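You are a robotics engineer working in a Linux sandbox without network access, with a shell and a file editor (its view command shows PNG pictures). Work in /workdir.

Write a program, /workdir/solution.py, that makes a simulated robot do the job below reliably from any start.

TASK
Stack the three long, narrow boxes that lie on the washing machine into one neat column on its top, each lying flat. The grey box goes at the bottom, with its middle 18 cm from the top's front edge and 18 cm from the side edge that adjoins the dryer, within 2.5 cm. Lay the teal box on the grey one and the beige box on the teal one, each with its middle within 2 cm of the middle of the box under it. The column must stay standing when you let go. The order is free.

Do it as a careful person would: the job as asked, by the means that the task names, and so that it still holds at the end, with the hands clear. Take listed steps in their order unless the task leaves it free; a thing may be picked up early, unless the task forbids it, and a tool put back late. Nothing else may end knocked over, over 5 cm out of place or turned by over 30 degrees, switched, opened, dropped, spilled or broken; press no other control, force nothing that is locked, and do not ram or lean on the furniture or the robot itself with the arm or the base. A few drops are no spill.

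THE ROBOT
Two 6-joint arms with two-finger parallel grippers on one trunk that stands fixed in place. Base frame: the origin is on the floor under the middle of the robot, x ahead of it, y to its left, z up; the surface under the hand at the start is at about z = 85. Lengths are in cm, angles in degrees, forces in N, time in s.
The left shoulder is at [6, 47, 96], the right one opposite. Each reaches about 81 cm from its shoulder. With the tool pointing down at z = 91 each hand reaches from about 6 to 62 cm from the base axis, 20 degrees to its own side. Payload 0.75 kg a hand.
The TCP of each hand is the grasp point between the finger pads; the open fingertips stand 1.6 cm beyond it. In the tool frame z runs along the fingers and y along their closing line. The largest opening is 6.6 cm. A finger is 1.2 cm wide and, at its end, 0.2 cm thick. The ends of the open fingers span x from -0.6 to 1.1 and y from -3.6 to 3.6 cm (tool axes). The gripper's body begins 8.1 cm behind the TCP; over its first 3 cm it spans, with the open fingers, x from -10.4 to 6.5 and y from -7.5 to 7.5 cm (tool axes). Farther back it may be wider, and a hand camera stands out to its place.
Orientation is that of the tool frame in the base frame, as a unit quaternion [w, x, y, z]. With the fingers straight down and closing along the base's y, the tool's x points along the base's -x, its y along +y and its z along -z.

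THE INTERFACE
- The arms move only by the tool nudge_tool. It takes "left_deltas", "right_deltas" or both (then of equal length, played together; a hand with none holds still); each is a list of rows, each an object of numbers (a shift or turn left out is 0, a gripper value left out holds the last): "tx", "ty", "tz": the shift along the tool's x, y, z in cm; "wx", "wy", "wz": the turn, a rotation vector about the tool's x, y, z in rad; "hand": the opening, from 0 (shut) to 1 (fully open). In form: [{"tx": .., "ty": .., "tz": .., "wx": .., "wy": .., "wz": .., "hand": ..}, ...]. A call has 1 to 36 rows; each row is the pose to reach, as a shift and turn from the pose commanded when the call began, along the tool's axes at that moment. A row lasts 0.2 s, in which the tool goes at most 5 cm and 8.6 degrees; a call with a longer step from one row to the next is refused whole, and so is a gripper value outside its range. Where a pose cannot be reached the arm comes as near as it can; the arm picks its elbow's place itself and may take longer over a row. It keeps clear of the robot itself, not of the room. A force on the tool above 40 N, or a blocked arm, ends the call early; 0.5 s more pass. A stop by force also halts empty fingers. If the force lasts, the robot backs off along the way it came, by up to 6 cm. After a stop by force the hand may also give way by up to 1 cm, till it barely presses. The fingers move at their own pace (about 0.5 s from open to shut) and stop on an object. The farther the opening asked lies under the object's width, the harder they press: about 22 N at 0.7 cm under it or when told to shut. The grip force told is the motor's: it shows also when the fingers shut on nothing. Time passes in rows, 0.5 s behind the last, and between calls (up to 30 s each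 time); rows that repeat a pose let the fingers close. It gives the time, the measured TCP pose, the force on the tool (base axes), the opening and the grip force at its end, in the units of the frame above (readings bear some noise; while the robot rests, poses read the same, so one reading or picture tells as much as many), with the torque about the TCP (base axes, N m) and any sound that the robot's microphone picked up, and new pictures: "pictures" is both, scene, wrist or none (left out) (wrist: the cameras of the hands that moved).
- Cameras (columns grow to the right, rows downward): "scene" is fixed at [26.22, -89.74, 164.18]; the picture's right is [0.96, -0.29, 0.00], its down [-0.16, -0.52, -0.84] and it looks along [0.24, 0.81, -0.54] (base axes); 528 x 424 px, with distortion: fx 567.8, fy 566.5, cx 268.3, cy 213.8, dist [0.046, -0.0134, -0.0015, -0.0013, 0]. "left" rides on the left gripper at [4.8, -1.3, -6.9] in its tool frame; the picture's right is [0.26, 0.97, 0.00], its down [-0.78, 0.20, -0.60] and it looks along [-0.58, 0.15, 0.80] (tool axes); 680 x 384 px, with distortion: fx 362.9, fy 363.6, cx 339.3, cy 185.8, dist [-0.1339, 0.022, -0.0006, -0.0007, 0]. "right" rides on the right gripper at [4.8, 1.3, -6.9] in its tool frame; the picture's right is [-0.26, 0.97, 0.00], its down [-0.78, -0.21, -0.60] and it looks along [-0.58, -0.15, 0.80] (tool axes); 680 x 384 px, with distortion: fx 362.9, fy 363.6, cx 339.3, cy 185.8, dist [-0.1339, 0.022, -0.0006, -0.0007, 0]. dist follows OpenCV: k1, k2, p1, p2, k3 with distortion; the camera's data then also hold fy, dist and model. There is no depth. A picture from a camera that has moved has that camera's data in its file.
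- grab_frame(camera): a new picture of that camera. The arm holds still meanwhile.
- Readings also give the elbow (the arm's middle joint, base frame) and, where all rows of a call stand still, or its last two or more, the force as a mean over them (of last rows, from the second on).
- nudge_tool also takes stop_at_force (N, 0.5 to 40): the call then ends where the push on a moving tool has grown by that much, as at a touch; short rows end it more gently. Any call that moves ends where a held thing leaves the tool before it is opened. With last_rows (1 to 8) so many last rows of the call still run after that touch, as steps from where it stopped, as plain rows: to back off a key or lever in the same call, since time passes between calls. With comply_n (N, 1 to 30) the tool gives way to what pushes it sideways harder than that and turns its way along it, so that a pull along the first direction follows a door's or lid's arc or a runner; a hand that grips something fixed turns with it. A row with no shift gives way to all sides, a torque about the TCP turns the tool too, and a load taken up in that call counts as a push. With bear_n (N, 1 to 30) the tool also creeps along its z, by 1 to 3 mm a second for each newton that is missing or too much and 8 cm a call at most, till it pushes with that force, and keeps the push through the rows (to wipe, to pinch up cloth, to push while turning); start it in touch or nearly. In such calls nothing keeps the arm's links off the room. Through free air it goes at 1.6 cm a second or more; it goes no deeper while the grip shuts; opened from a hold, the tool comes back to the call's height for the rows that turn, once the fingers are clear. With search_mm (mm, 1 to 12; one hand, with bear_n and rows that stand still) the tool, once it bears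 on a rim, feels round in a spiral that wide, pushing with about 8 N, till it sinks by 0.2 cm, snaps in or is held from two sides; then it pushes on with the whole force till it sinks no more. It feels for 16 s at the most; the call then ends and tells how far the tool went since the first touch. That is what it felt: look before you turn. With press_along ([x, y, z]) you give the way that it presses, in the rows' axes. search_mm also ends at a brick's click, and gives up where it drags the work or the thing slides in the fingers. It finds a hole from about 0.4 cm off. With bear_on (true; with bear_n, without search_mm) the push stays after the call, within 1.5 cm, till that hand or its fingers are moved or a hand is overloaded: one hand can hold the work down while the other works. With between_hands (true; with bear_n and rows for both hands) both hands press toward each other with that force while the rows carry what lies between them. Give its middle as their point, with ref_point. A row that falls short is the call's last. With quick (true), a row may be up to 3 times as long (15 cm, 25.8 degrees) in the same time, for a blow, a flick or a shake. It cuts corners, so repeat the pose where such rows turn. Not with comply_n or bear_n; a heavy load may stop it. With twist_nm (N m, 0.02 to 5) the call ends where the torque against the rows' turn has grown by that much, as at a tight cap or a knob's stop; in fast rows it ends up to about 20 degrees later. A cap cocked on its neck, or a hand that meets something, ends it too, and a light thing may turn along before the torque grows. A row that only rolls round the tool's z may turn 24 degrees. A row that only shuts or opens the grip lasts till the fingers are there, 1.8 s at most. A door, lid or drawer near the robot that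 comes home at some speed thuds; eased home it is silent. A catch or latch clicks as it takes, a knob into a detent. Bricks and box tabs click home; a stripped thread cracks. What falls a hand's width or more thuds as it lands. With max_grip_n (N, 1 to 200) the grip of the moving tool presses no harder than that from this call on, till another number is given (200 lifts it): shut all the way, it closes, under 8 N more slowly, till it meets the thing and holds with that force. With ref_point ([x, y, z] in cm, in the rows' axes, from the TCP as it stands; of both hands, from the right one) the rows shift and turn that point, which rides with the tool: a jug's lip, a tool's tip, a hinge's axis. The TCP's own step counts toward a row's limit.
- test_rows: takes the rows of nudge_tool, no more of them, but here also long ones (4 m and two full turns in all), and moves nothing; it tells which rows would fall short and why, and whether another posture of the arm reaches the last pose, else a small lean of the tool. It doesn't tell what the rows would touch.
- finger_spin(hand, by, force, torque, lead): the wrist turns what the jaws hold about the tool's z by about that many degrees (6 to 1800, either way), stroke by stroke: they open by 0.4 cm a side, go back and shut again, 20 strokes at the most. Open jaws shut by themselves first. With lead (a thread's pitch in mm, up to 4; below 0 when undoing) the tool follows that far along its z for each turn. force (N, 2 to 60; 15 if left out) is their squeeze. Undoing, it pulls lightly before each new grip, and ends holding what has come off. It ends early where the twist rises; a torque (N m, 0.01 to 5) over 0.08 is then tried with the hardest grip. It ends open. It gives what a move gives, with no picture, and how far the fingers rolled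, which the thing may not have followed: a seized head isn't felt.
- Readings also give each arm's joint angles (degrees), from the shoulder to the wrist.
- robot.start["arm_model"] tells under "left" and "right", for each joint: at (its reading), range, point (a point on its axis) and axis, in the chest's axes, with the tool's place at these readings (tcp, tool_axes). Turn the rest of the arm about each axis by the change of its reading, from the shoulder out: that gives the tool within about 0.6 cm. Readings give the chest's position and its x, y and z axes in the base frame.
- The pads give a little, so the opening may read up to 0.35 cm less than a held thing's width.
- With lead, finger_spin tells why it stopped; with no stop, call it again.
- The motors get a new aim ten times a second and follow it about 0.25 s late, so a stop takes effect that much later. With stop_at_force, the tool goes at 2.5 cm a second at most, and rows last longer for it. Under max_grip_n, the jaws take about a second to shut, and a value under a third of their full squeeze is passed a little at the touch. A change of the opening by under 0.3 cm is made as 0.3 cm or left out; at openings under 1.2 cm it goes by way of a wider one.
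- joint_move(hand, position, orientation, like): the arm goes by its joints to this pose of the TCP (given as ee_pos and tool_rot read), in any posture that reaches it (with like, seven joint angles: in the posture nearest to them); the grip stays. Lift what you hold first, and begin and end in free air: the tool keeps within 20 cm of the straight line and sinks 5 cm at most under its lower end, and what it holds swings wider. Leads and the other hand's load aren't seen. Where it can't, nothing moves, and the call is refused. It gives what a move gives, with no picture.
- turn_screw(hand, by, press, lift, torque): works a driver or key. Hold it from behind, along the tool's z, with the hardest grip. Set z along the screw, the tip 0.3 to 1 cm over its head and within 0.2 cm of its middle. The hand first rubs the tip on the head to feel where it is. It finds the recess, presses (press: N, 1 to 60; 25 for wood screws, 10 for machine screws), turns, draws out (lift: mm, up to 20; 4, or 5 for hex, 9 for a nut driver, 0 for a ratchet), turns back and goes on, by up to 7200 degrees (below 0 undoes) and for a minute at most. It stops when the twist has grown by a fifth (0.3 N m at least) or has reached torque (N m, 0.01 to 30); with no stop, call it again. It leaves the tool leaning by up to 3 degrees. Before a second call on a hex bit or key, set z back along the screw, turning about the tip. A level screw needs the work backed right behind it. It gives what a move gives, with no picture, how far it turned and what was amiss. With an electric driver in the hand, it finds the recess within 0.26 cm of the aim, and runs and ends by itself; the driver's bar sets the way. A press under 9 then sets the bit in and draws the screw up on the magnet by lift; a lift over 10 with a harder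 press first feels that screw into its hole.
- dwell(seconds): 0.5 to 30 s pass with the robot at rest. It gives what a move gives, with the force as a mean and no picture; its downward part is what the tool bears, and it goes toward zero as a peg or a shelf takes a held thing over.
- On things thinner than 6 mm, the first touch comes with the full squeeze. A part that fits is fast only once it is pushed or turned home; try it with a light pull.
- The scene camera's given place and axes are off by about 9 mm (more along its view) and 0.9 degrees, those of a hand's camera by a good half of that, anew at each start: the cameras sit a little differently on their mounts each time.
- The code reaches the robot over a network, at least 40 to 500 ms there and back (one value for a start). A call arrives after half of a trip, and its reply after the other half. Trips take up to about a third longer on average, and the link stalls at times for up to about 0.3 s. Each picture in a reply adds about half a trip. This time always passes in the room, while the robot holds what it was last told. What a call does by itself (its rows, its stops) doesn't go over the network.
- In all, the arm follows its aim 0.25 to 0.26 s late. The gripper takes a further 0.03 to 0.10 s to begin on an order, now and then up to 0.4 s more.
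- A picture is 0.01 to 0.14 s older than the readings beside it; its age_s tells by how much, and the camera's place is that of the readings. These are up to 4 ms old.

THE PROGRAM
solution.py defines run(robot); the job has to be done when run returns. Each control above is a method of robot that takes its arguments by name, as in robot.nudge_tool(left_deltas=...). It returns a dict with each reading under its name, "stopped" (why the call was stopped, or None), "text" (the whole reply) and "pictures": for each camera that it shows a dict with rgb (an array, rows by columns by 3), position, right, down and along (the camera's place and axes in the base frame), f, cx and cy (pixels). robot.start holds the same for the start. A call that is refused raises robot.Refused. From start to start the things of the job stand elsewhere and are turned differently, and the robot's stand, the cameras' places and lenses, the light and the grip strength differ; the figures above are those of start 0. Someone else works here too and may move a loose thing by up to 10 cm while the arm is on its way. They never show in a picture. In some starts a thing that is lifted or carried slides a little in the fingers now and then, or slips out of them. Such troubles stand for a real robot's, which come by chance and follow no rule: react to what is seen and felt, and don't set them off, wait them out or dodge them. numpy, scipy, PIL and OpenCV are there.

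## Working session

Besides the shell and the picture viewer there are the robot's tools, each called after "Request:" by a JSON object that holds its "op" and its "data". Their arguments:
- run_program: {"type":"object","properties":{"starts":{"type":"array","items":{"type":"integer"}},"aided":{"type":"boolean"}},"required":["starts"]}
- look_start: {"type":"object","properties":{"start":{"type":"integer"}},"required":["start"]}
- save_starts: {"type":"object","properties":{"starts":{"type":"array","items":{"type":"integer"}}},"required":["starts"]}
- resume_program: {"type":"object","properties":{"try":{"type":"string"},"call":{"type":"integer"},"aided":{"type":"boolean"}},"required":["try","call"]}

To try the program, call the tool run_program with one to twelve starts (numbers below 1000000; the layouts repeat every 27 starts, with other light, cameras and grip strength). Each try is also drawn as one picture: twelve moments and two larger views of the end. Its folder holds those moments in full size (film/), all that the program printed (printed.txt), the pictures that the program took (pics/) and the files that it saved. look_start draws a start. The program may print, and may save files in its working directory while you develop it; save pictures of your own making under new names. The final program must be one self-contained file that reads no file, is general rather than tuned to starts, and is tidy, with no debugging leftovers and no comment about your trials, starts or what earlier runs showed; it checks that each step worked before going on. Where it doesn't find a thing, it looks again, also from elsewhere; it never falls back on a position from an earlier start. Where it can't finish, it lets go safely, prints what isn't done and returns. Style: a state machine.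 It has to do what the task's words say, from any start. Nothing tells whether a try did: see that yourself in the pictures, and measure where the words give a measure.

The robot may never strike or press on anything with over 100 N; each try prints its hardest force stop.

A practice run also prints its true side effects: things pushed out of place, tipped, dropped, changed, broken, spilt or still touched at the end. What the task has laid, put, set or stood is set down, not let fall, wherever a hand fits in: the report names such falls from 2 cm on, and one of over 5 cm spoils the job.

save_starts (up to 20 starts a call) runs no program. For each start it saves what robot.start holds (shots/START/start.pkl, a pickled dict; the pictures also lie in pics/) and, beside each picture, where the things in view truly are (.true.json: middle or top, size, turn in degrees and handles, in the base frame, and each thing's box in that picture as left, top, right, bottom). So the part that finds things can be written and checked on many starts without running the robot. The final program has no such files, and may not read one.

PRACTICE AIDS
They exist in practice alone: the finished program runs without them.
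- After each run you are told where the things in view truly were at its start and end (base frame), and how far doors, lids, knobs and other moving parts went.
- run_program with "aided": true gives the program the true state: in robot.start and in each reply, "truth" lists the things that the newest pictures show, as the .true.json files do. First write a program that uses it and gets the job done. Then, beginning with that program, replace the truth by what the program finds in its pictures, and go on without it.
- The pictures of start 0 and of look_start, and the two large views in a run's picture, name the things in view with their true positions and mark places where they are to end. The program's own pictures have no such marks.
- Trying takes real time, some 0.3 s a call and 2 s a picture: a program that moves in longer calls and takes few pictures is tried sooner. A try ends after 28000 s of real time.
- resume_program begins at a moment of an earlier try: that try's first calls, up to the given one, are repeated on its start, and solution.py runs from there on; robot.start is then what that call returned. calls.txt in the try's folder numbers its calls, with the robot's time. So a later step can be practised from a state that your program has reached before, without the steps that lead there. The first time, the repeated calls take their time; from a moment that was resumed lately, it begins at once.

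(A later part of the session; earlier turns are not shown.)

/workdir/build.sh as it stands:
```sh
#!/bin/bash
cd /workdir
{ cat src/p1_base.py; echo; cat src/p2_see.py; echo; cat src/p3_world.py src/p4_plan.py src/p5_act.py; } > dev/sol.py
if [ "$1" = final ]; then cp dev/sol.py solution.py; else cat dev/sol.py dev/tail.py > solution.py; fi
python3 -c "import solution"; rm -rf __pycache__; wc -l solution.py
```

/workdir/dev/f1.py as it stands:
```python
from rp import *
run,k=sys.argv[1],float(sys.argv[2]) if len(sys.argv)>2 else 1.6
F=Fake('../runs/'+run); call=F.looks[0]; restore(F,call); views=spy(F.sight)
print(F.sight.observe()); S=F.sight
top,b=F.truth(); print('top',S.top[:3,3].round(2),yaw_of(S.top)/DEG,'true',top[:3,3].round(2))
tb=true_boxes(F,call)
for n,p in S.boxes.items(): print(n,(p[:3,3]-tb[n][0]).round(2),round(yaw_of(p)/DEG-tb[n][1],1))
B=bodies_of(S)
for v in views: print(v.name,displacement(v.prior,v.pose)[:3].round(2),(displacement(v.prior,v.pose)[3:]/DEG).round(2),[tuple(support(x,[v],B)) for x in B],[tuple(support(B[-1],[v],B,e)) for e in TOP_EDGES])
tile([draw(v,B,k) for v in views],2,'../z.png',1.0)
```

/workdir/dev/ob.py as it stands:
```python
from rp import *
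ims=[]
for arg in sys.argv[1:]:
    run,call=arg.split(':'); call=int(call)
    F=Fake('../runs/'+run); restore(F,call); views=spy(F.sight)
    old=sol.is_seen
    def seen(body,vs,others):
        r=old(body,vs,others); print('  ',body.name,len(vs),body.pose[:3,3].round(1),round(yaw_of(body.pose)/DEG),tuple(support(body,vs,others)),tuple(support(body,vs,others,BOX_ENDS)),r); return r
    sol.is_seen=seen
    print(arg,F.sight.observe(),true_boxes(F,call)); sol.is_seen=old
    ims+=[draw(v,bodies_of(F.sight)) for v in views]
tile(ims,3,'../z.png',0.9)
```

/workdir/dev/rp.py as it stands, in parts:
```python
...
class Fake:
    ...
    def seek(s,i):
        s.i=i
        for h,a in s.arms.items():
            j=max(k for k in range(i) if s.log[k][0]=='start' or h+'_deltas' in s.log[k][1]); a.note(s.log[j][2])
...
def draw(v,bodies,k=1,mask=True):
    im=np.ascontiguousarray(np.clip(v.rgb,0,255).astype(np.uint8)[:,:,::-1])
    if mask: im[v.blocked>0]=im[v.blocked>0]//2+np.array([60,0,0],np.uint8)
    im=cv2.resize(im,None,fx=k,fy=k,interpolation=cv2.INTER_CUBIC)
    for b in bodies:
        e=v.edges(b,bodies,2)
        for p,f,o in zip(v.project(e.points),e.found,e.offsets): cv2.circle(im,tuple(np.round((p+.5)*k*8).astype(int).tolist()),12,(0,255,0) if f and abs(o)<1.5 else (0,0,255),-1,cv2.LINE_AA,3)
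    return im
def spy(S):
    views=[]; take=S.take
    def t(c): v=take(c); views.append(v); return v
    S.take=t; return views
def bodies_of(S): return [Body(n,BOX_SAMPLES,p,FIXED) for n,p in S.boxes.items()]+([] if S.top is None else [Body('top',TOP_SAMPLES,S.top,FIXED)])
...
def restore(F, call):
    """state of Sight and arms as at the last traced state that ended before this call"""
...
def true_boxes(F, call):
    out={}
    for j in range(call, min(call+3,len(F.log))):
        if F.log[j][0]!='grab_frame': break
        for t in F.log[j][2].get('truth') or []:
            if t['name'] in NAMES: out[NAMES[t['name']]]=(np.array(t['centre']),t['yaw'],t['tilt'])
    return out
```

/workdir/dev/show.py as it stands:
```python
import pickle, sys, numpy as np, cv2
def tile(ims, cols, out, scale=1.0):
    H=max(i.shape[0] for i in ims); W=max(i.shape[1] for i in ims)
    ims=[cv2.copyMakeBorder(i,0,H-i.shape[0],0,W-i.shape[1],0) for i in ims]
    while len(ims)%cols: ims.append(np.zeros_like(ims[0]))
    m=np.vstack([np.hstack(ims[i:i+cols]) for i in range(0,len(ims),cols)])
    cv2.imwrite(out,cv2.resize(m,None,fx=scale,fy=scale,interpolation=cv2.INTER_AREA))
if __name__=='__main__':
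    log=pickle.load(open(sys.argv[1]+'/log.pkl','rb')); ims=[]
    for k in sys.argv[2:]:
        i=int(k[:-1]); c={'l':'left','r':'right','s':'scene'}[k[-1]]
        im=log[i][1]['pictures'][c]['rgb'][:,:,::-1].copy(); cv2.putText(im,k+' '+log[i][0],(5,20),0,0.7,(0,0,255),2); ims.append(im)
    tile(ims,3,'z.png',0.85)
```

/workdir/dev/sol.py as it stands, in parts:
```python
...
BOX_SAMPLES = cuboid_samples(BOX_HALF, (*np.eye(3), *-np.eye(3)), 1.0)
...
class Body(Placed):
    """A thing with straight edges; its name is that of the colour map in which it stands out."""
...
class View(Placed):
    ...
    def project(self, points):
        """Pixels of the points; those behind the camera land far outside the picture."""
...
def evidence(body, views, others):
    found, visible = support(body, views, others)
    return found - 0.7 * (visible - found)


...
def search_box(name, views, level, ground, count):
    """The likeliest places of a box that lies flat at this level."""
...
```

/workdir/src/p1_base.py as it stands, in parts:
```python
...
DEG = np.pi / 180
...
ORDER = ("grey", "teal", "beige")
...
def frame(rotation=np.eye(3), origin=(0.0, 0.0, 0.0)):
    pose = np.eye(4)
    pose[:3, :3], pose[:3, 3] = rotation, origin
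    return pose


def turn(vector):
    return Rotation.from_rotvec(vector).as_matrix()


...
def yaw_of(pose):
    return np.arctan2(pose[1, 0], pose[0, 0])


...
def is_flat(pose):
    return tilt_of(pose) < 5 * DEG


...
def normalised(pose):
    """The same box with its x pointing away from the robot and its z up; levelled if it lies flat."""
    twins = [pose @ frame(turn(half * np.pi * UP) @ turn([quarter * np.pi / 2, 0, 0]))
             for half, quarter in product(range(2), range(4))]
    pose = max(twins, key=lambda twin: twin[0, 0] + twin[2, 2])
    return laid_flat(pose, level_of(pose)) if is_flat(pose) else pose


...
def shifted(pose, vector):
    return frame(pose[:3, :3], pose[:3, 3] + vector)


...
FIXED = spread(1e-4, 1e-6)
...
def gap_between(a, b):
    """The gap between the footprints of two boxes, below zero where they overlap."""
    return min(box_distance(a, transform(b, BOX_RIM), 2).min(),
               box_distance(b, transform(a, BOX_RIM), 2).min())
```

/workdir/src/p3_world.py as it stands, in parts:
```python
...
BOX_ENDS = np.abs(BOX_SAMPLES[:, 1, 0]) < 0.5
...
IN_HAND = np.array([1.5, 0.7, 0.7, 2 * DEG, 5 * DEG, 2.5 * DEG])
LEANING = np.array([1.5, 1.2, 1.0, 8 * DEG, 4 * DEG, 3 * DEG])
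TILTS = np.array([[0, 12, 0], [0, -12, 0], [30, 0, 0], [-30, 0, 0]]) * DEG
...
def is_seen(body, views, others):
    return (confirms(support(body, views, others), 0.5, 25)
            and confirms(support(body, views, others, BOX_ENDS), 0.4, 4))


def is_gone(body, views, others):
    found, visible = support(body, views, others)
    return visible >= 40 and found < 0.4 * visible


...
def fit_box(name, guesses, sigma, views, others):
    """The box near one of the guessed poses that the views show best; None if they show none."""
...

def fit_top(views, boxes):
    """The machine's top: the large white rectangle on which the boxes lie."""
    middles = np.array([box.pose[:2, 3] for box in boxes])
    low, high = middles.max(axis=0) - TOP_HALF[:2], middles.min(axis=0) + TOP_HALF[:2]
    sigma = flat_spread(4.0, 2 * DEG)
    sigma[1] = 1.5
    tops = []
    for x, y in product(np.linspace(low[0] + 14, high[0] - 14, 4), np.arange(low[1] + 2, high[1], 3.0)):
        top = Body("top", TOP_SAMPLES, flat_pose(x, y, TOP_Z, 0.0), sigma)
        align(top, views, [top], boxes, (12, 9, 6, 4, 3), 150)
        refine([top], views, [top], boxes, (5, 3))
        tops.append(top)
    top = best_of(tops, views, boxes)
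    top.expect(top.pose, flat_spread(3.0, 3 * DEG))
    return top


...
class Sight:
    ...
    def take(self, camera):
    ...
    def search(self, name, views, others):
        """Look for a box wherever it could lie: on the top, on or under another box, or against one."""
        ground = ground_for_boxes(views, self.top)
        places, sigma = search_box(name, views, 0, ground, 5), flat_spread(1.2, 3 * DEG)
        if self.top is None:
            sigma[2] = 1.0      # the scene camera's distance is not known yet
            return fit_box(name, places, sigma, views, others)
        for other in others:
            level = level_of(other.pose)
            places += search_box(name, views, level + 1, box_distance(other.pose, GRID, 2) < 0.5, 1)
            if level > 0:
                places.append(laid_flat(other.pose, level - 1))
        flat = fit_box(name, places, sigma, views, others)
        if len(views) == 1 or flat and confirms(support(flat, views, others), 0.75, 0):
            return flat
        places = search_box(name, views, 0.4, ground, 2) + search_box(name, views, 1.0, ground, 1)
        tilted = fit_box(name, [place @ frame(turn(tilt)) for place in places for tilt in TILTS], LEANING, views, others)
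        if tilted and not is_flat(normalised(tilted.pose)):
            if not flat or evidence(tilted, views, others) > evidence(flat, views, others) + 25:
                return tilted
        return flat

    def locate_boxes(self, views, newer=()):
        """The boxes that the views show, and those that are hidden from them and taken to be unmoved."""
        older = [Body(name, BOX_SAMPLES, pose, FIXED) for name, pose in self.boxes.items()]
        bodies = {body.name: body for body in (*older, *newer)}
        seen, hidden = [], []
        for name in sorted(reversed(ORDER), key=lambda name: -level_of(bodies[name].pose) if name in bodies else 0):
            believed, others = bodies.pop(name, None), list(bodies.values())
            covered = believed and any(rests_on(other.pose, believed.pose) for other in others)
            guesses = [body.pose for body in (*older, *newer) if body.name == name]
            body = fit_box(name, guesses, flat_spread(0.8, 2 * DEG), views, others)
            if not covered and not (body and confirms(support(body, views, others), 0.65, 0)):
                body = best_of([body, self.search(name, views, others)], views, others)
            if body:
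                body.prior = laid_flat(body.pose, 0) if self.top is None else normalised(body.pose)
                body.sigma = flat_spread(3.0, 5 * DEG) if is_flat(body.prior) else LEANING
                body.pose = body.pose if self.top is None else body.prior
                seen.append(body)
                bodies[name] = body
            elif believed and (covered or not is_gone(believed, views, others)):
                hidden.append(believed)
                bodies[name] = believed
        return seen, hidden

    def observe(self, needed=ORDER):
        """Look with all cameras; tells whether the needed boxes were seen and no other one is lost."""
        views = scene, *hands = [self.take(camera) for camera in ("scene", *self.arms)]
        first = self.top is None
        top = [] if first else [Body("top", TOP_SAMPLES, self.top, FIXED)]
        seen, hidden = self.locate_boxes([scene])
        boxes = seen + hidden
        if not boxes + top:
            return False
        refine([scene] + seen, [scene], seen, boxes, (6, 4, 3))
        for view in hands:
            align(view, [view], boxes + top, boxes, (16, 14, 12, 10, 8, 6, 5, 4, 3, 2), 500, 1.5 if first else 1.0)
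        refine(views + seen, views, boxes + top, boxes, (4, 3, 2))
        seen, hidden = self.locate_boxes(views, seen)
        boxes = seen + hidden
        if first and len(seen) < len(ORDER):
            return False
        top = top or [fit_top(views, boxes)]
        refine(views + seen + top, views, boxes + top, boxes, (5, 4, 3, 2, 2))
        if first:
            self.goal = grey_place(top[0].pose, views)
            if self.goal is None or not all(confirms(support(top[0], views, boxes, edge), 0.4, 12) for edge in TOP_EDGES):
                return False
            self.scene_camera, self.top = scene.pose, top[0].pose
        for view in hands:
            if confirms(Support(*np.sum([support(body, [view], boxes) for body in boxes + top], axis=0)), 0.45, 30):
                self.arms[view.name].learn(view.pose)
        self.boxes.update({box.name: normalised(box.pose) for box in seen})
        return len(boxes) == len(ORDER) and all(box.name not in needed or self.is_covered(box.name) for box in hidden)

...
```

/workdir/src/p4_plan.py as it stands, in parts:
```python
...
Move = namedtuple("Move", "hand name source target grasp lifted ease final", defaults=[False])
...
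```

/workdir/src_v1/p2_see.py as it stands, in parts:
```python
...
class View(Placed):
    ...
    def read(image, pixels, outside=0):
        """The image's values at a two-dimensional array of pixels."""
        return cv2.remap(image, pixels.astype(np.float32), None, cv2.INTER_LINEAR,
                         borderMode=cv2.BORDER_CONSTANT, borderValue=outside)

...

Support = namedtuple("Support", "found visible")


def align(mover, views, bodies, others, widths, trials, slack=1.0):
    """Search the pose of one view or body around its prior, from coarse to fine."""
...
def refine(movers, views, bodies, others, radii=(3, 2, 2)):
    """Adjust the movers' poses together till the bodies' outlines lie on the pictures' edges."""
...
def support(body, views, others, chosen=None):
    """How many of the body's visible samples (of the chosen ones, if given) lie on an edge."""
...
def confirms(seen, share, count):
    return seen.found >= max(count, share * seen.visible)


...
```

View /workdir/z.png

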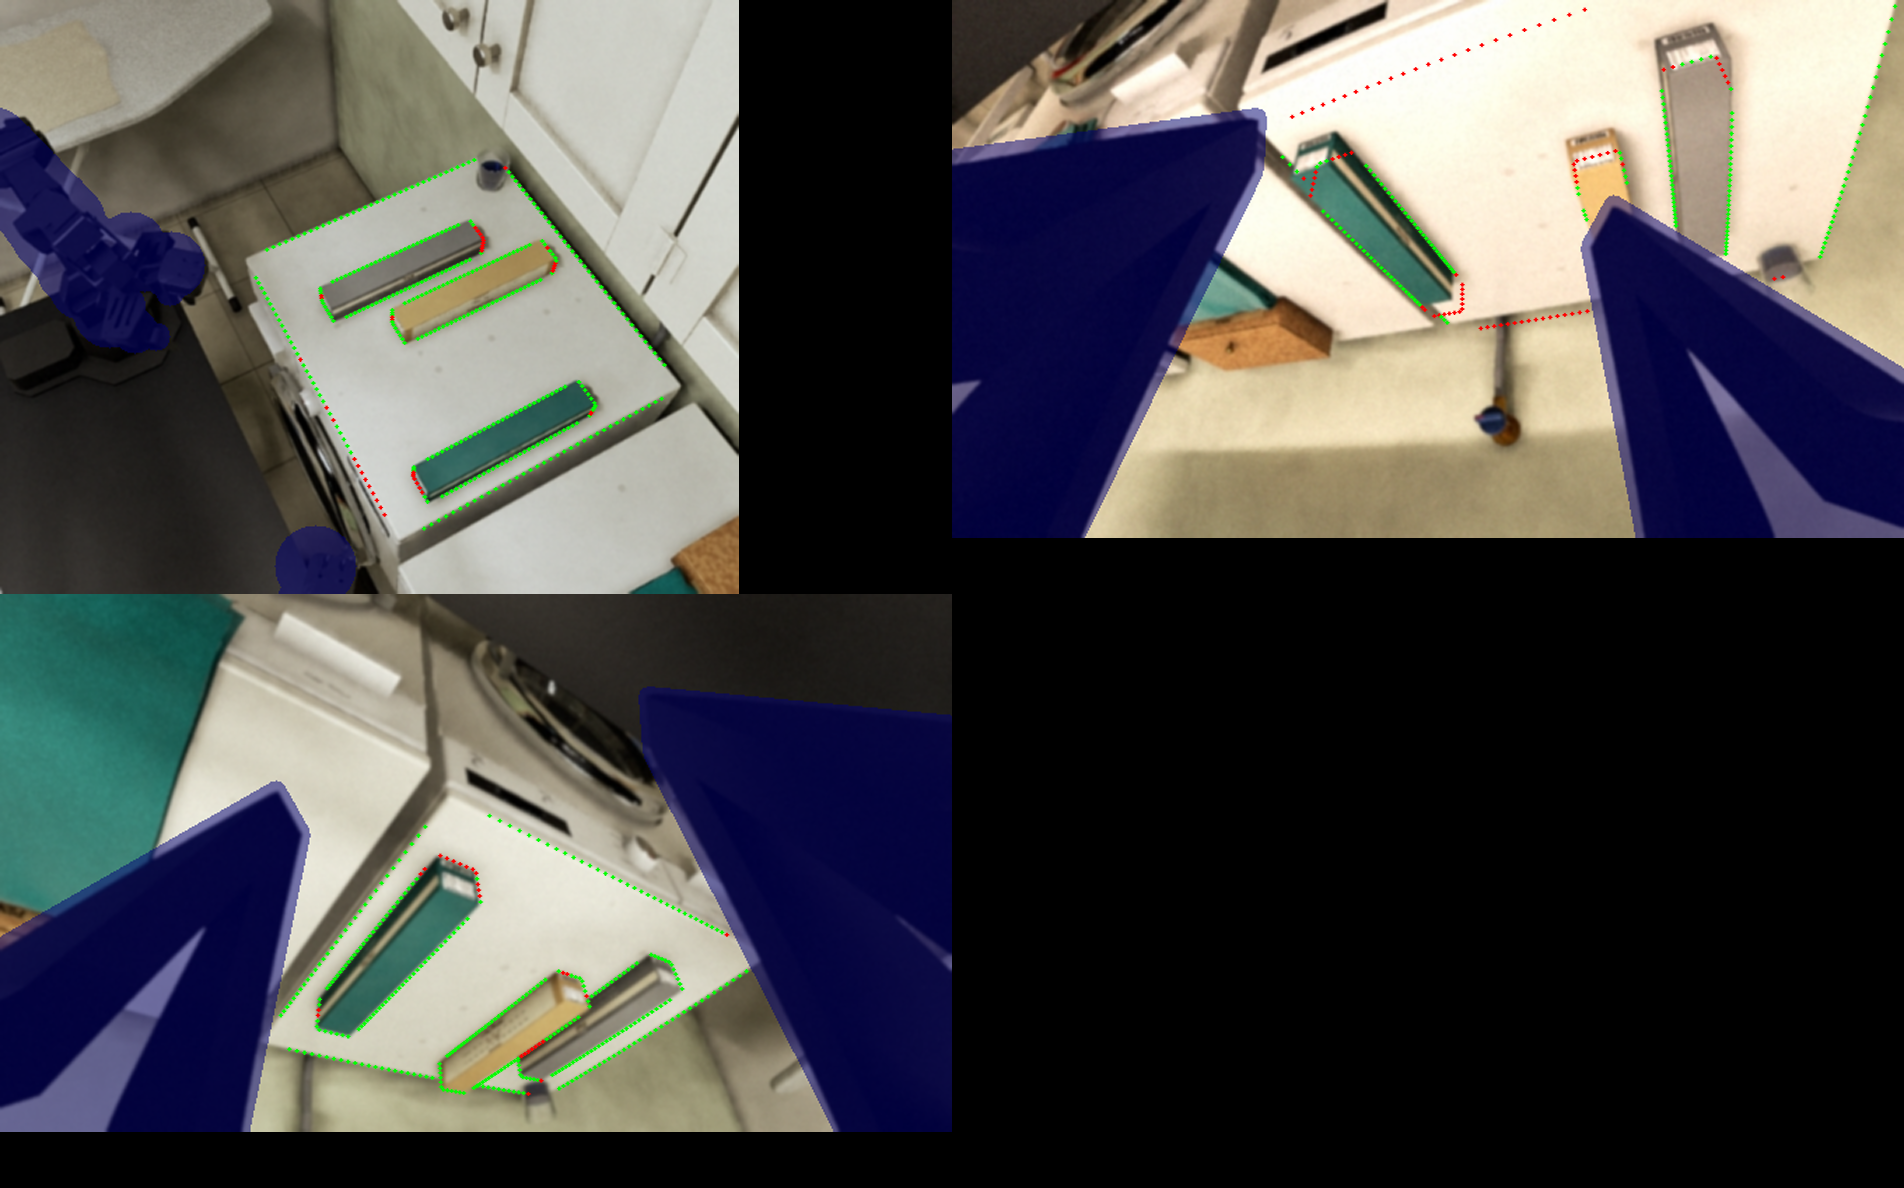

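```bash
cd /workdir && python3 - <<'EOF'
import re
p='src/p3_world.py'; s=open(p).read()
s=s.replace('''def fit_top(views, boxes):''','''def view_support(view, bodies):
    return Support(*np.sum([support(body, [view], bodies) for body in bodies], axis=0))


def fit_view(view, bodies):
    """Search the pose of a hand's camera, ever more widely, till the bodies fit its picture well."""
    boxes = [body for body in bodies if body.is_box]
    best, best_seen = view.pose, view_support(view, bodies)
    for slack, guides in product((1.0, 1.5, 2.2, 3.0), (bodies, boxes)):
        if confirms(best_seen, 0.85, 30):
            break
        align(view, [view], guides, boxes, (16, 14, 12, 10, 8, 6, 5, 4, 3, 2), 500, slack)
        refine([view], [view], bodies, boxes, (4, 3, 2))
        seen = view_support(view, bodies)
        if seen.merit > best_seen.merit:
            best, best_seen = view.pose, seen
    view.pose = best


def fit_top(views, boxes):''')
s=s.replace('''            align(view, [view], boxes + top, boxes, (16, 14, 12, 10, 8, 6, 5, 4, 3, 2), 500, 1.5 if first else 1.0)
''','''            fit_view(view, boxes + top)
''')
s=s.replace('''        top = top or [fit_top(views, boxes)]
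''','''        top = top or [fit_top(views, boxes)]
        for view in hands:
            fit_view(view, boxes + top)
''')
s=s.replace('''confirms(Support(*np.sum([support(body, [view], boxes) for body in boxes + top], axis=0)), 0.45, 30)''','''confirms(view_support(view, boxes + top), 0.45, 30)''')
open(p,'w').write(s)
p='src/p2_see.py'; s=open(p).read()
s=s.replace('''Support = namedtuple("Support", "found visible")
''','''class Support(namedtuple("Support", "found visible")):
    """How many samples of an outline lie on an edge, and how many could."""

    @property
    def merit(self):
        return self.found - 0.7 * (self.visible - self.found)
''')
s=s.replace('''    found, visible = support(body, views, others)
    return found - 0.7 * (visible - found)
''','''    return support(body, views, others).merit
''')
open(p,'w').write(s)
EOF
./build.sh; cd dev; cat > all.py <<'EOF'
from rp import *
from multiprocessing import Pool
def one(run):
    F=Fake(run); out=[]; st={t['call']:t for t in F.trace}; views=spy(F.sight); shares=[]
    for call in F.looks:
        t=min((t for t in F.trace if t['call']>=call),key=lambda t:t['call'])
        if t['state'] not in('SURVEY','APPROACH'): continue
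        if out:   # carry own calibration on, take only the believed boxes from the log
            prev=[u for u in F.trace if u['call']<call][-1]
            if prev['state']=='RELEASE':
                n=prev['move'][1]; F.sight.boxes[n]=shifted(prev['boxes'][n],delta)
            F.seek(call)
        else: restore(F,call)
        t0=time.process_time(); views.clear()
        ok=F.sight.observe(ORDER if t['state']=='SURVEY' else [t['move'][1]]); tb=true_boxes(F,call)
        delta=np.median([F.sight.boxes[n][:3,3]-t['boxes'][n][:3,3] for n in ORDER],axis=0)*[1,1,0] if len(F.sight.boxes)==3 and len(t['boxes'])==3 else np.zeros(3)
        e={n:np.r_[p[:3,3]-tb[n][0],(yaw_of(p)/DEG-tb[n][1]+90)%180-90] for n,p in F.sight.boxes.items() if n in tb}
        out.append((call,t['state'][0],ok,e,time.process_time()-t0))
        B=bodies_of(F.sight)
        for v in views:
            f,n=view_support(v,B); shares.append((round(f/max(n,1),2),call,v.name[0]))
    E=np.array([v for o in out for v in o[3].values()]); m=np.median(E,axis=0) if len(E) else np.zeros(4)
    bad=[(c,s,ok,{n:(v-m).round(1).tolist() for n,v in e.items() if (np.abs(v-m)>[.6,.5,.5,2]).any()}) for c,s,ok,e,_ in out]
    return f"{os.path.basename(run)} n{len(out)} med {m.round(1)} t{np.mean([o[4] for o in out]):.1f} {[b for b in bad if not b[2] or b[3]]} sh{np.median([s[0] for s in shares]):.2f} {[(float(a),b,c) for a,b,c in sorted(shares)[:2]]}"
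if __name__=='__main__':
    runs=[r for a in sys.argv[1:] for r in sorted(glob.glob(f'../runs/{a}*'))]
    with Pool(2) as P:
        for r in P.imap(one,runs): print(r,flush=True)
EOF
export OMP_NUM_THREADS=1; time python3 all.py 009 010
```

```text
1309 solution.py
009_start1 n15 med [0.5 0.3 0.  0.4] t3.6 [] sh0.84 [(0.74, 102, 'l'), (0.75, 80, 'l')]
009_start2 n9 med [ 0.4  0.1  0.  -0. ] t2.1 [] sh0.88 [(0.74, 92, 'l'), (0.76, 92, 'r')]
009_start3 n9 med [0.3 0.6 0.  0.5] t3.8 [(46, 'S', True, {'teal': [0.1, -0.5, 0.0, -0.2]})] sh0.85 [(0.71, 3, 's'), (0.74, 7, 's')]
009_start4 n15 med [ 0.3 -0.1  0.  -0.2] t1.6 [] sh0.93 [(0.81, 86, 's'), (0.82, 90, 's')]
010_start10 n9 med [0.7 0.8 0.  0.4] t2.4 [] sh0.93 [(0.7, 92, 'l'), (0.74, 7, 'l')]
010_start11 n15 med [-0.5 -0.4  0.  -0.5] t2.0 [] sh0.88 [(0.76, 82, 's'), (0.76, 86, 's')]
010_start12 n17 med [-0.4  0.   0.   0.3] t2.4 [(7, 'A', True, {'teal': [-0.1, -2.5, 0.0, -0.6]})] sh0.87 [(0.47, 7, 'r'), (0.72, 7, 'l')]
010_start5 n11 med [ 0.2 -0.3  0.  -0.3] t3.0 [] sh0.91 [(0.71, 106, 's'), (0.78, 106, 'l')]
010_start6 n9 med [-0.4 -0.6  0.  -0.5] t1.8 [] sh0.93 [(0.8, 92, 'l'), (0.84, 29, 'l')]
010_start7 n14 med [-0.1 -0.6  0.  -0.3] t2.0 [] sh0.89 [(0.78, 72, 's'), (0.8, 29, 's')]
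010_start8 n7 med [-0.1 -0.2  0.  -0.7] t3.5 [(7, 'A', True, {'teal': [-0.4, -0.2, -0.2, 2.3]})] sh0.81 [(0.67, 68, 'l'), (0.7, 29, 'l')]
010_start9 n11 med [ 0.5 -0.3  0.   0.2] t1.4 [] sh0.93 [(0.75, 29, 's'), (0.79, 47, 's')]
real	2m59.348s
user	5m40.885s
sys	0m0.578s
```

```bash
cd /workdir/dev && export OMP_NUM_THREADS=1; python3 ob.py 010_start8:7 010_start12:7 | cut -c1-150 | grep -v "^   \(grey\|beige\)" | awk 'NR<=200' | awk '{k=$0; if(!(k in s)){s[k]=1; print}}' | head -90
```

```text
   teal 1 [ 62.  -14.4  87.5] -1 (68, 86) (6, 24) False
   teal 1 [ 60.9 -14.3  87.5] -1 (71, 86) (9, 24) False
   teal 1 [ 62.  -14.3  87.5] -1 (68, 86) (6, 24) False
   teal 1 [ 61.9 -14.4  87.5] -1 (68, 86) (6, 24) False
   teal 1 [ 60.9 -15.8  87.5] 7 (20, 86) (8, 24) False
   teal 1 [ 60.8 -14.3  87.5] -1 (71, 86) (9, 24) False
   teal 1 [ 46.2 -14.1  87.5] -1 (32, 86) (2, 24) False
   teal 1 [ 46.  -14.1  87.5] -1 (33, 86) (3, 24) False
   teal 1 [ 47.4 -14.1  87.5] -1 (36, 86) (2, 24) False
   teal 1 [ 46.4 -14.1  87.5] -1 (32, 86) (1, 24) False
   teal 1 [ 47.6 -14.1  87.5] -1 (36, 86) (2, 24) False
   teal 1 [ 76.6 -14.5  87.5] -1 (33, 86) (1, 24) False
   teal 1 [ 76.  -14.5  87.5] -1 (35, 86) (1, 24) False
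   teal 1 [ 75.  -14.5  87.5] -1 (38, 86) (2, 24) False
   teal 1 [ 76.5 -14.6  87.5] -1 (33, 86) (1, 24) False
   teal 1 [ 61.  -12.8  87.5] -9 (26, 86) (8, 24) False
   teal 1 [ 60.9 -13.6  87.5] -5 (39, 86) (9, 24) False
   teal 1 [ 60.9 -13.7  87.5] -5 (40, 86) (9, 24) False
   teal 1 [ 61.  -13.3  87.5] -7 (31, 86) (9, 24) False
   teal 3 [ 62.  -14.4  87.5] -1 (117, 139) (14, 36) False
   teal 3 [ 62.8 -14.4  87.5] -1 (113, 137) (12, 36) False
   teal 3 [ 62.8 -14.4  87.5] -1 (112, 137) (11, 36) False
   teal 3 [ 60.9 -14.4  87.5] -1 (115, 142) (9, 36) False
   teal 3 [ 61.  -16.4  87.5] 9 (22, 130) (10, 37) False
   teal 3 [ 60.8 -14.4  87.5] -1 (115, 142) (9, 36) False
   teal 3 [ 45.9 -14.2  87.5] 0 (63, 165) (3, 41) False
   teal 3 [ 47.6 -14.2  87.5] -1 (69, 163) (3, 41) False
   teal 3 [ 47.7 -14.2  87.5] -1 (68, 163) (2, 41) False
   teal 3 [ 48.  -14.2  87.5] -1 (69, 161) (2, 40) False
   teal 3 [ 47.3 -14.2  87.5] -1 (66, 163) (1, 41) False
   teal 3 [ 76.1 -14.6  87.5] -1 (48, 111) (1, 36) False
   teal 3 [ 74.4 -14.6  87.5] -1 (55, 113) (2, 36) False
   teal 3 [ 74.3 -14.6  87.5] -1 (56, 113) (3, 36) False
   teal 3 [ 74.3 -14.6  87.5] -1 (55, 113) (2, 36) False
   teal 3 [ 74.3 -14.5  87.5] -1 (56, 113) (3, 36) False
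   teal 3 [ 49.9 -12.2  87.5] -18 (15, 155) (0, 36) False
   teal 3 [ 50.7 -11.7  87.5] -18 (17, 157) (1, 37) False
   teal 3 [ 50.1 -11.5  87.5] -17 (16, 158) (1, 38) False
   teal 3 [ 49.4 -13.2  87.5] -19 (13, 153) (1, 36) False
   teal 3 [ 50.6 -11.3  87.5] -18 (16, 158) (1, 38) False
   teal 3 [ 61.3 -14.5  87.9] 1 (123, 142) (17, 36) True
   teal 3 [ 62.2 -13.8  87.9] 4 (121, 141) (33, 42) True
   teal 3 [ 61.4 -14.5  87.8] 2 (124, 142) (18, 36) True
   teal 3 [ 61.3 -14.6  88.1] 2 (117, 141) (13, 36) False
   teal 3 [ 61.4 -14.4  87.7] 2 (124, 142) (18, 36) True
   teal 3 [ 60.  -14.7  88.4] -4 (111, 138) (9, 36) False
   teal 3 [ 60.  -14.7  88.4] -3 (112, 139) (9, 36) False
   teal 3 [ 59.9 -14.8  88.7] -3 (112, 139) (9, 36) False
   teal 3 [ 62.  -14.5  88.4] -5 (76, 136) (7, 36) False
   teal 3 [ 59.9 -14.9  89.5] -2 (110, 137) (10, 36) False
   teal 3 [ 62.9 -13.6  87.5] 0 (116, 140) (19, 42) True
   teal 3 [ 62.9 -13.5  87.3] 0 (116, 142) (16, 42) False
   teal 3 [ 61.1 -13.4  87.1] -1 (116, 147) (11, 42) False
   teal 3 [ 61.1 -13.5  87.3] 0 (116, 146) (12, 42) False
   teal 3 [ 60.3 -15.3  89.1] 0 (70, 134) (8, 36) False
   teal 3 [ 62.3 -14.9  89.3] -1 (107, 134) (9, 36) False
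   teal 3 [ 60.1 -14.8  89.1] -1 (109, 137) (9, 36) False
   teal 3 [ 61.  -15.1  89.8] -1 (102, 134) (7, 36) False
   teal 3 [ 60.4 -14.6  88.7] -1 (110, 138) (10, 37) False
   teal 3 [ 44.5 -16.   89.5] 4 (4, 165) (3, 41) False
   teal 3 [ 44.7 -14.7  88.9] 4 (60, 170) (3, 46) False
   teal 3 [ 44.4 -14.8  89. ] 3 (61, 170) (4, 46) False
   teal 3 [ 45.6 -14.8  89.2] 3 (67, 166) (2, 42) False
   teal 3 [ 45.7 -14.6  88.7] 3 (66, 167) (3, 43) False
   teal 3 [ 44.7 -14.8  89. ] -3 (52, 161) (1, 40) False
   teal 3 [ 45.3 -14.8  88.8] -3 (62, 161) (2, 40) False
   teal 3 [ 45.7 -14.7  88.8] -3 (62, 160) (2, 39) False
   teal 3 [ 45.7 -14.8  89.1] -3 (59, 159) (1, 39) False
   teal 3 [ 44.6 -14.6  88.5] -2 (58, 162) (2, 40) False
   teal 3 [ 44.9 -15.2  89.8] 3 (48, 162) (10, 45) False
   teal 3 [ 45.3 -14.4  89.5] 2 (45, 168) (6, 47) False
   teal 3 [ 46.  -13.5  87.8] 1 (66, 171) (6, 48) False
   teal 3 [ 44.2 -13.6  87.8] 2 (55, 172) (0, 48) False
   teal 3 [ 43.8 -13.7  88.2] 2 (60, 172) (6, 48) False
   teal 3 [ 45.4 -15.5  89.6] 1 (34, 157) (3, 42) False
   teal 3 [ 46.3 -14.9  89.8] 0 (50, 159) (3, 44) False
   teal 3 [ 46.3 -15.5  89.8] 0 (34, 155) (1, 41) False
   teal 3 [ 46.6 -16.   90.7] 1 (38, 152) (3, 40) False
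   teal 3 [ 45.4 -15.1  88.9] 0 (33, 159) (3, 42) False
   teal 3 [ 59.6 -15.6  91. ] 3 (87, 135) (7, 36) False
   teal 3 [ 60.5 -15.5  90.5] 4 (90, 135) (14, 36) False
   teal 3 [ 59.  -15.2  89.8] 2 (104, 141) (11, 36) False
   teal 3 [ 60.3 -15.7  91.1] 3 (90, 132) (15, 36) True
   teal 3 [ 60.8 -15.4  90.2] 3 (102, 135) (20, 36) True
   teal 3 [ 58.5 -15.8  91.4] -5 (91, 133) (8, 36) False
   teal 3 [ 60.2 -16.   92. ] -5 (85, 128) (7, 36) False
   teal 3 [ 58.6 -15.8  91.3] -5 (90, 133) (8, 36) False
   teal 3 [ 60.  -16.1  92.2] -5 (85, 128) (7, 36) False
   teal 3 [ 58.7 -15.6  91. ] -5 (94, 134) (8, 36) False
   teal 3 [ 59.1 -15.7  91.4] -1 (107, 134) (13, 36) False
```

View /workdir/z.png

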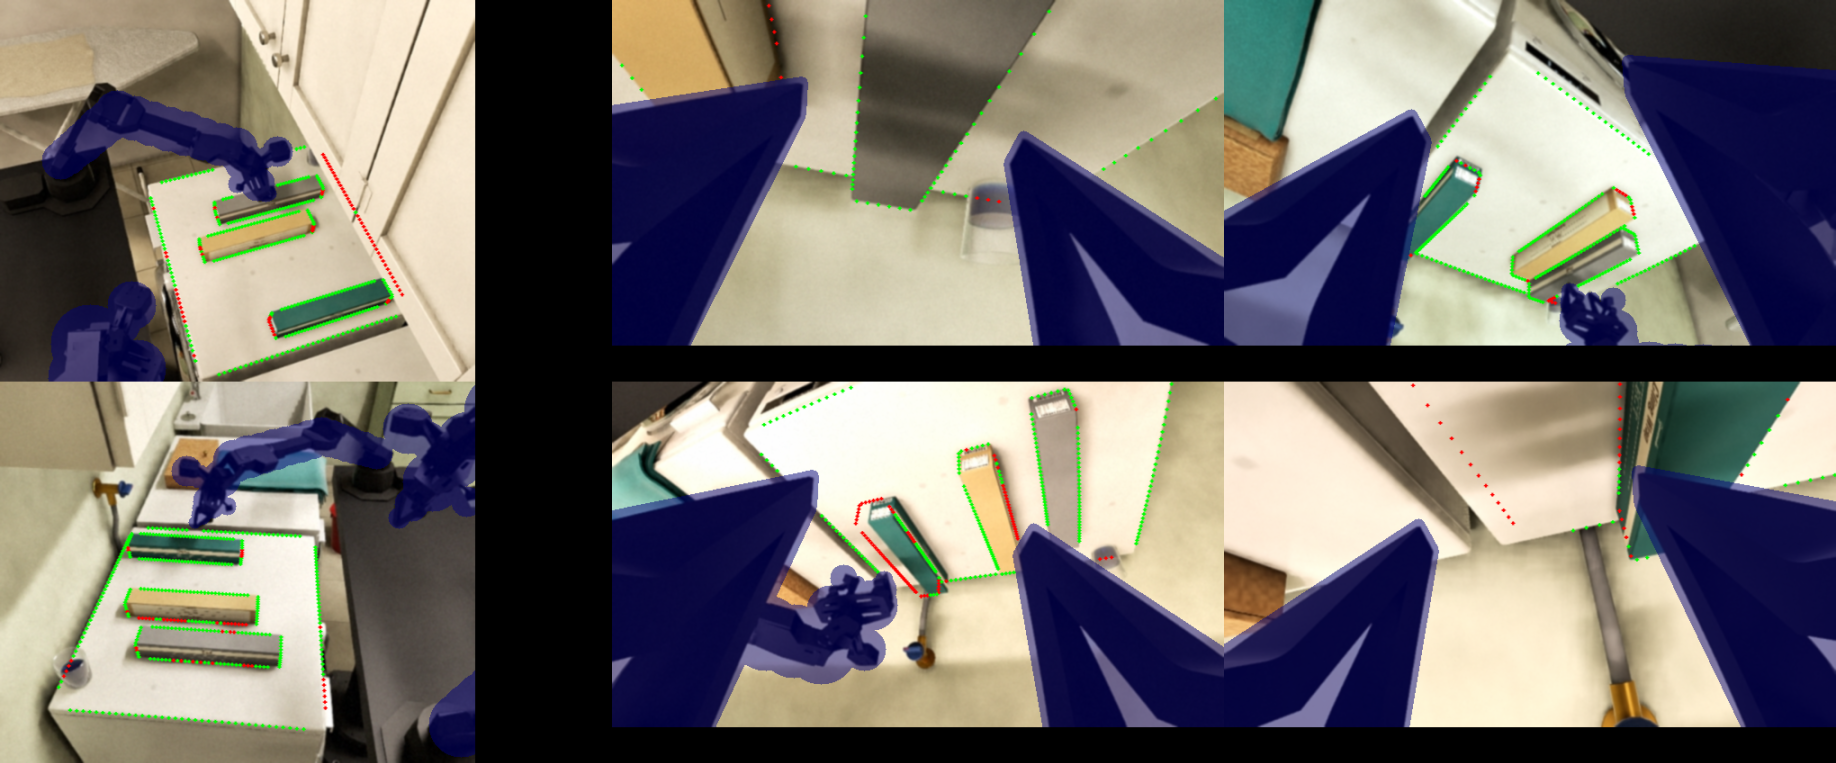

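```bash
cd /workdir/dev && export OMP_NUM_THREADS=1; cat > zm.py <<'EOF'
from rp import *
ims=[]
for arg in sys.argv[1:]:
    run,call,name=arg.split(':'); call=int(call)
    F=Fake('../runs/'+run); restore(F,call); views=spy(F.sight); S=F.sight
    if S.top is None: S.observe()
    else: [S.take(c) for c in ['scene']]
    v=views[0]; B=bodies_of(S); k=6
    c=v.project(S.boxes[name][:3,3]); im=draw(v,B,k,False)
    m=cv2.resize((np.clip(v.maps[name],0,1)*255).astype(np.uint8),None,fx=k,fy=k,interpolation=cv2.INTER_NEAREST)
    sl=np.s_[max(0,int(c[1]-45)*k):int(c[1]+45)*k,max(0,int(c[0]-85)*k):int(c[0]+85)*k]
    ims+=[im[sl],cv2.cvtColor(m[sl],cv2.COLOR_GRAY2BGR)]
tile(ims,2,'../z.png',0.8)
EOF
python3 zm.py 010_start8:7:teal 009_start3:7:teal; python3 f1.py 010_start8 1 >/dev/null; python3 zm.py 010_start8:7:teal 009_start3:7:teal
```

```text
(no output)
```

View /workdir/z.png

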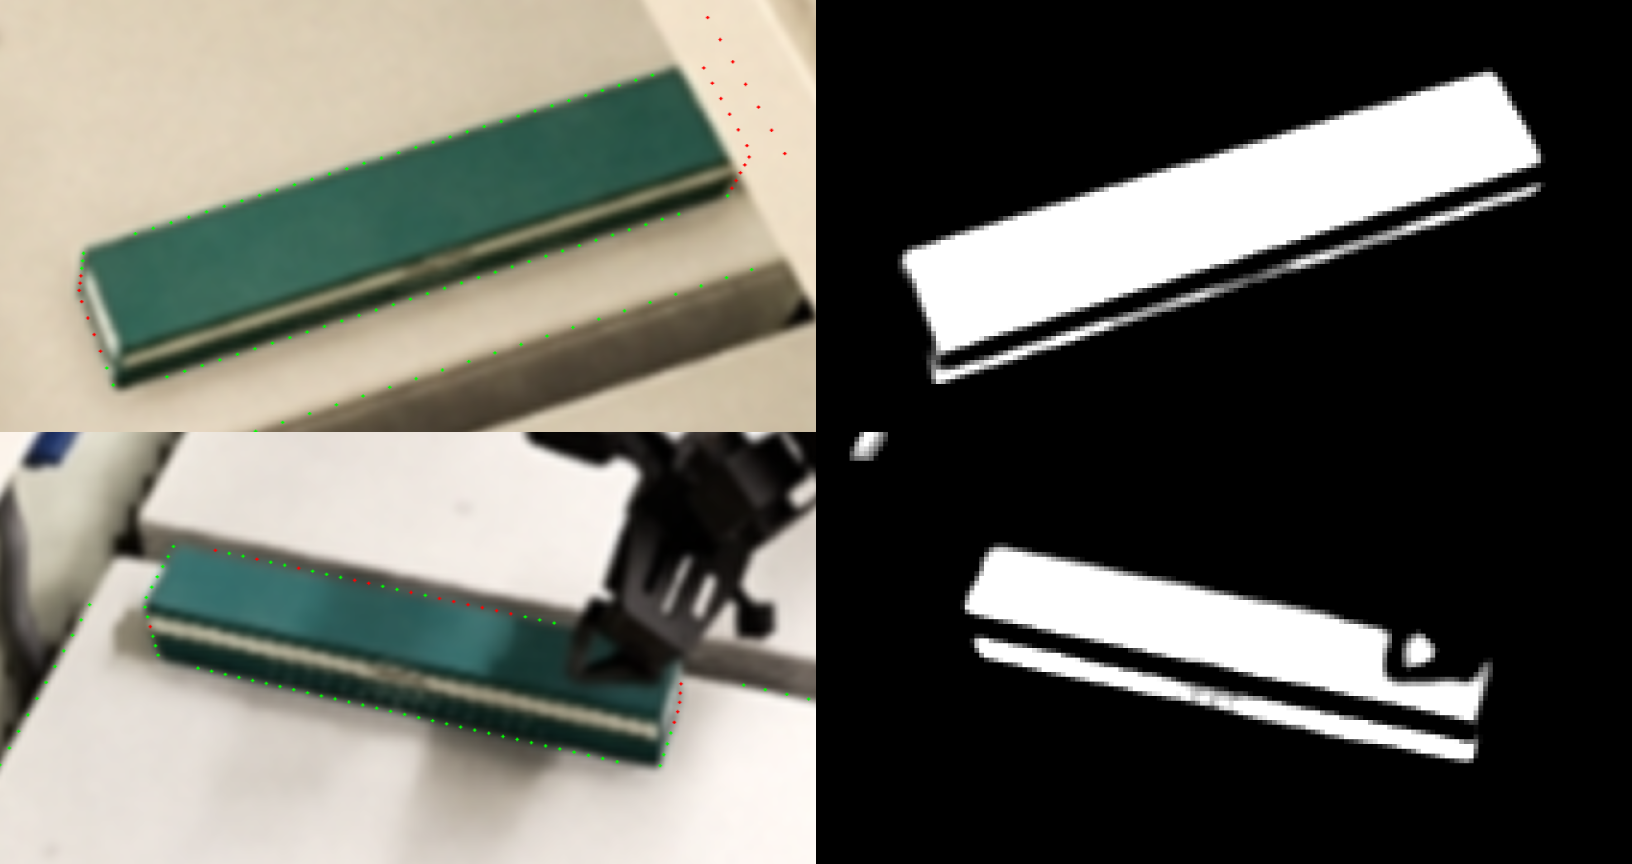

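```bash
cd /workdir && python3 - <<'EOF'
p='src/p3_world.py'; s=open(p).read()
s=s.replace("confirms(support(body, views, others, BOX_ENDS), 0.4, 4))","confirms(support(body, views, others, BOX_ENDS), 0.25, 4))")
a=s.index("        flat = fit_box(name, places, sigma, views, others)"); b=s.index("    def locate_boxes")
s=s[:a]+'''        flat = fit_box(name, places, sigma, views, others)
        if len(views) == 1 or flat and confirms(support(flat, views, others), 0.75, 0):
            return flat
        leaning = search_leaning(name, views, others, ground)
        if leaning and (not flat or evidence(leaning, views, others) > evidence(flat, views, others) + 25):
            return leaning
        return flat

'''+s[b:]
s=s.replace('''def view_support(view, bodies):''','''def search_leaning(name, views, others, ground):
    """The box where it lies tilted against another one; None if the views show no such thing."""
    places = search_box(name, views, 0.4, ground, 2) + search_box(name, views, 1.0, ground, 1)
    guesses = [place @ frame(turn(tilt)) for place in places for tilt in TILTS
               if any(gap_between(place, other.pose) < 2.5 for other in others)]
    body = fit_box(name, guesses, LEANING, views, others)
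    if (body and not is_flat(normalised(body.pose)) and confirms(support(body, views, others), 0.65, 0)
            and any(gap_between(body.pose, other.pose) < 1.0 for other in others)):
        return body
    return None


def view_support(view, bodies):''')
open(p,'w').write(s)
EOF
./build.sh; cd dev; cat > aim2.py <<'EOF'
from rp import *
from multiprocessing import Pool
FULL=sol.BOX_SEARCHES
def one(run):
    F=Fake(run); out=[]
    sv=[t for t in F.trace if t['state']=='SURVEY'][0]; off=np.mean([sv['boxes'][k][:3,3]-sv['truth'][k]['centre'] for k in ORDER],axis=0)
    for k,t in enumerate(F.trace):
        if t['state']!='AIM' or not t['move'][5]: continue
        call=F.trace[k-1]['call']+1; m=Move(*t['move']); arm=F.arms[m.hand]
        restore(F,call); exp=arm.read@F.trace[k-1]['hold']; S=F.sight
        views=[S.take(c) for c in ('scene','left','right') if c!=m.hand]; others=[Body(o,BOX_SAMPLES,p,FIXED) for o,p in S.boxes.items() if o!=m.name]
        tb=true_boxes(F,call)
        if m.name not in tb: continue
        T=tb[m.name]; err=lambda p: np.r_[p[:3,3]-off-T[0],(yaw_of(p)/DEG-T[1]+90)%180-90]
        row=[err(exp),err(F.trace[k]['arms'][m.hand]['read']@t['hold'])]; sup=[]
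        for se,sig in ((FULL,IN_HAND),(FULL[:3],IN_HAND),(FULL[:3],IN_HAND*[1,.7,.7,.7,1,.7])):
            sol.BOX_SEARCHES=se; b=fit_box(m.name,[exp],sig,views,others); row.append(err(b.pose if b else exp)); sup.append([tuple(support(b,[v],others)) for v in views] if b else None)
        out.append((os.path.basename(run),call,m.name,m.hand,np.array(row),sup))
    return out
if __name__=='__main__':
    np.set_printoptions(suppress=True,linewidth=200)
    runs=[r for a in sys.argv[1:] for r in sorted(glob.glob(f'../runs/{a}*'))]
    with Pool(2) as P: R=sum(P.map(one,runs),[])
    E=np.array([r[4] for r in R]); print('rms\n',np.sqrt((E**2).mean(0)).round(2),'\nmax\n',np.abs(E).max(0).round(2))
    for r in R:
        if np.abs(r[4][2,:3]).max()>0.8: print(*r[:4],r[4][[0,1,2,3]].round(1).tolist(),r[5][0])
EOF
OMP_NUM_THREADS=1 python3 aim2.py 009 010
```

```text
1319 solution.py
rms
 [[0.36 0.24 0.35 0.7 ]
 [0.12 0.19 0.24 0.71]
 [0.34 0.58 0.64 0.97]
 [0.31 0.59 0.63 0.95]
 [0.33 0.55 0.54 0.8 ]] 
max
 [[1.8  0.81 0.83 1.75]
 [0.36 0.54 1.16 1.9 ]
 [1.11 1.24 1.53 2.77]
 [1.11 1.37 1.46 2.67]
 [1.16 1.22 1.26 2.12]]
009_start1 71 teal right [[0.3, -0.4, 0.2, 0.2], [0.0, -0.3, -0.0, -0.4], [0.1, -1.2, -0.5, 0.4], [0.1, -1.2, -0.5, 0.4]] [(57, 71), (20, 30)]
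009_start2 61 teal left [[-0.1, -0.1, -0.3, 0.1], [-0.0, -0.0, 0.0, 0.2], [-0.2, -0.2, 1.1, -1.4], [-0.1, -0.1, 1.0, -1.7]] [(38, 51), (31, 58)]
009_start2 83 beige left [[0.3, 0.0, -0.1, -0.1], [0.0, -0.1, -0.0, 0.1], [-0.0, -0.8, 1.5, 0.7], [0.0, -0.7, 1.5, 0.6]] [(49, 53), (23, 56)]
009_start3 82 beige left [[-0.2, 0.2, 0.2, 0.8], [0.0, -0.1, 0.1, 0.9], [1.1, 0.5, 0.9, 1.1], [1.1, 0.5, 0.9, 1.1]] [(37, 49), (43, 54)]
009_start4 16 teal right [[-0.0, -0.3, -0.3, -0.0], [-0.1, -0.1, 0.1, -0.2], [-0.2, -1.2, -0.4, 0.7], [-0.2, -1.4, -0.6, -0.2]] [(62, 67), (27, 44)]
009_start4 99 teal left [[-0.3, 0.0, -0.4, -0.7], [-0.1, 0.0, 0.1, -0.1], [-0.1, 0.9, 0.6, -0.1], [-0.1, 0.9, 0.6, -0.1]] [(63, 69), (32, 54)]
009_start4 122 beige left [[0.0, 0.0, -0.0, 0.4], [-0.1, -0.0, -0.0, -0.0], [-0.0, 0.9, 0.5, -0.1], [-0.0, 0.9, 0.5, -0.1]] [(69, 69), (36, 55)]
010_start10 82 beige left [[-0.1, -0.2, -0.3, -0.2], [0.1, -0.2, 0.0, 0.4], [0.2, 0.0, 1.1, -0.1], [0.2, 0.0, 1.1, -0.1]] [(20, 63), (51, 60)]
010_start11 95 beige left [[-0.0, 0.1, -0.4, -0.0], [-0.0, -0.4, -0.0, 1.7], [0.1, 0.8, 0.8, 1.5], [0.1, 0.8, 0.8, 1.5]] [(39, 66), (36, 59)]
010_start11 117 teal left [[-0.2, 0.0, -0.2, -0.1], [-0.1, 0.1, -0.0, -0.1], [0.0, 1.2, 0.6, 0.1], [0.1, 1.2, 0.6, 0.1]] [(62, 69), (34, 55)]
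010_start11 139 beige left [[0.0, 0.3, -0.2, -0.1], [-0.1, 0.2, -0.0, -0.3], [1.1, 1.2, 0.6, -0.1], [1.1, 1.2, 0.6, -0.1]] [(46, 69), (46, 55)]
010_start12 43 teal right [[-0.1, -0.2, -0.3, 0.2], [-0.1, -0.1, 0.2, -0.4], [-0.2, -1.1, -0.5, 1.5], [-0.2, -1.1, -0.5, 1.5]] [(64, 68), (31, 53)]
010_start5 16 teal right [[-1.8, 0.0, -0.3, -1.0], [-0.4, 0.3, -0.0, -0.4], [-1.0, -0.3, 0.3, 1.0], [-0.6, 0.1, 0.6, -0.3]] [(27, 35), (24, 41)]
010_start5 60 teal left [[-0.4, 0.8, 0.8, -1.5], [-0.3, -0.0, -0.0, -1.1], [-0.5, -0.0, 1.1, -0.9], [-0.5, -0.0, 1.1, -0.9]] [(22, 48), (40, 53)]
010_start5 96 beige left [[0.1, -0.1, -0.1, -1.1], [-0.1, 0.2, -0.1, -0.9], [-0.6, -0.2, 1.4, -0.3], [-0.5, -0.2, 1.3, -0.3]] [(47, 48), (44, 50)]
010_start6 61 teal left [[-0.1, 0.2, -0.4, -0.8], [-0.0, 0.2, 0.1, -0.6], [-0.6, -0.5, 0.8, -2.8], [0.2, 0.6, -0.5, -0.2]] [(50, 53), (5, 48)]
010_start7 103 teal left [[-0.2, 0.0, 0.4, 0.5], [-0.2, -0.1, 0.1, 0.3], [-0.1, 0.8, 0.8, 0.3], [-0.2, 0.8, 0.8, 0.4]] [(61, 70), (35, 49)]
010_start7 125 beige left [[-0.1, 0.0, -0.2, -0.4], [-0.1, 0.0, 0.1, 0.0], [-0.0, 1.0, 0.8, 0.1], [-0.0, 1.0, 0.8, 0.1]] [(61, 69), (32, 46)]
010_start9 60 beige left [[0.1, 0.1, 0.2, -0.5], [-0.1, -0.1, 0.0, 0.8], [-0.0, 0.6, 1.0, 0.9], [-0.1, 0.7, 0.9, 0.7]] [(47, 63), (42, 50)]
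010_start9 104 beige left [[0.2, 0.1, 0.7, -0.1], [0.0, -0.0, 0.0, -0.4], [0.8, 0.8, 0.8, -0.2], [0.8, 0.8, 0.8, -0.2]] [(45, 69), (49, 56)]
```

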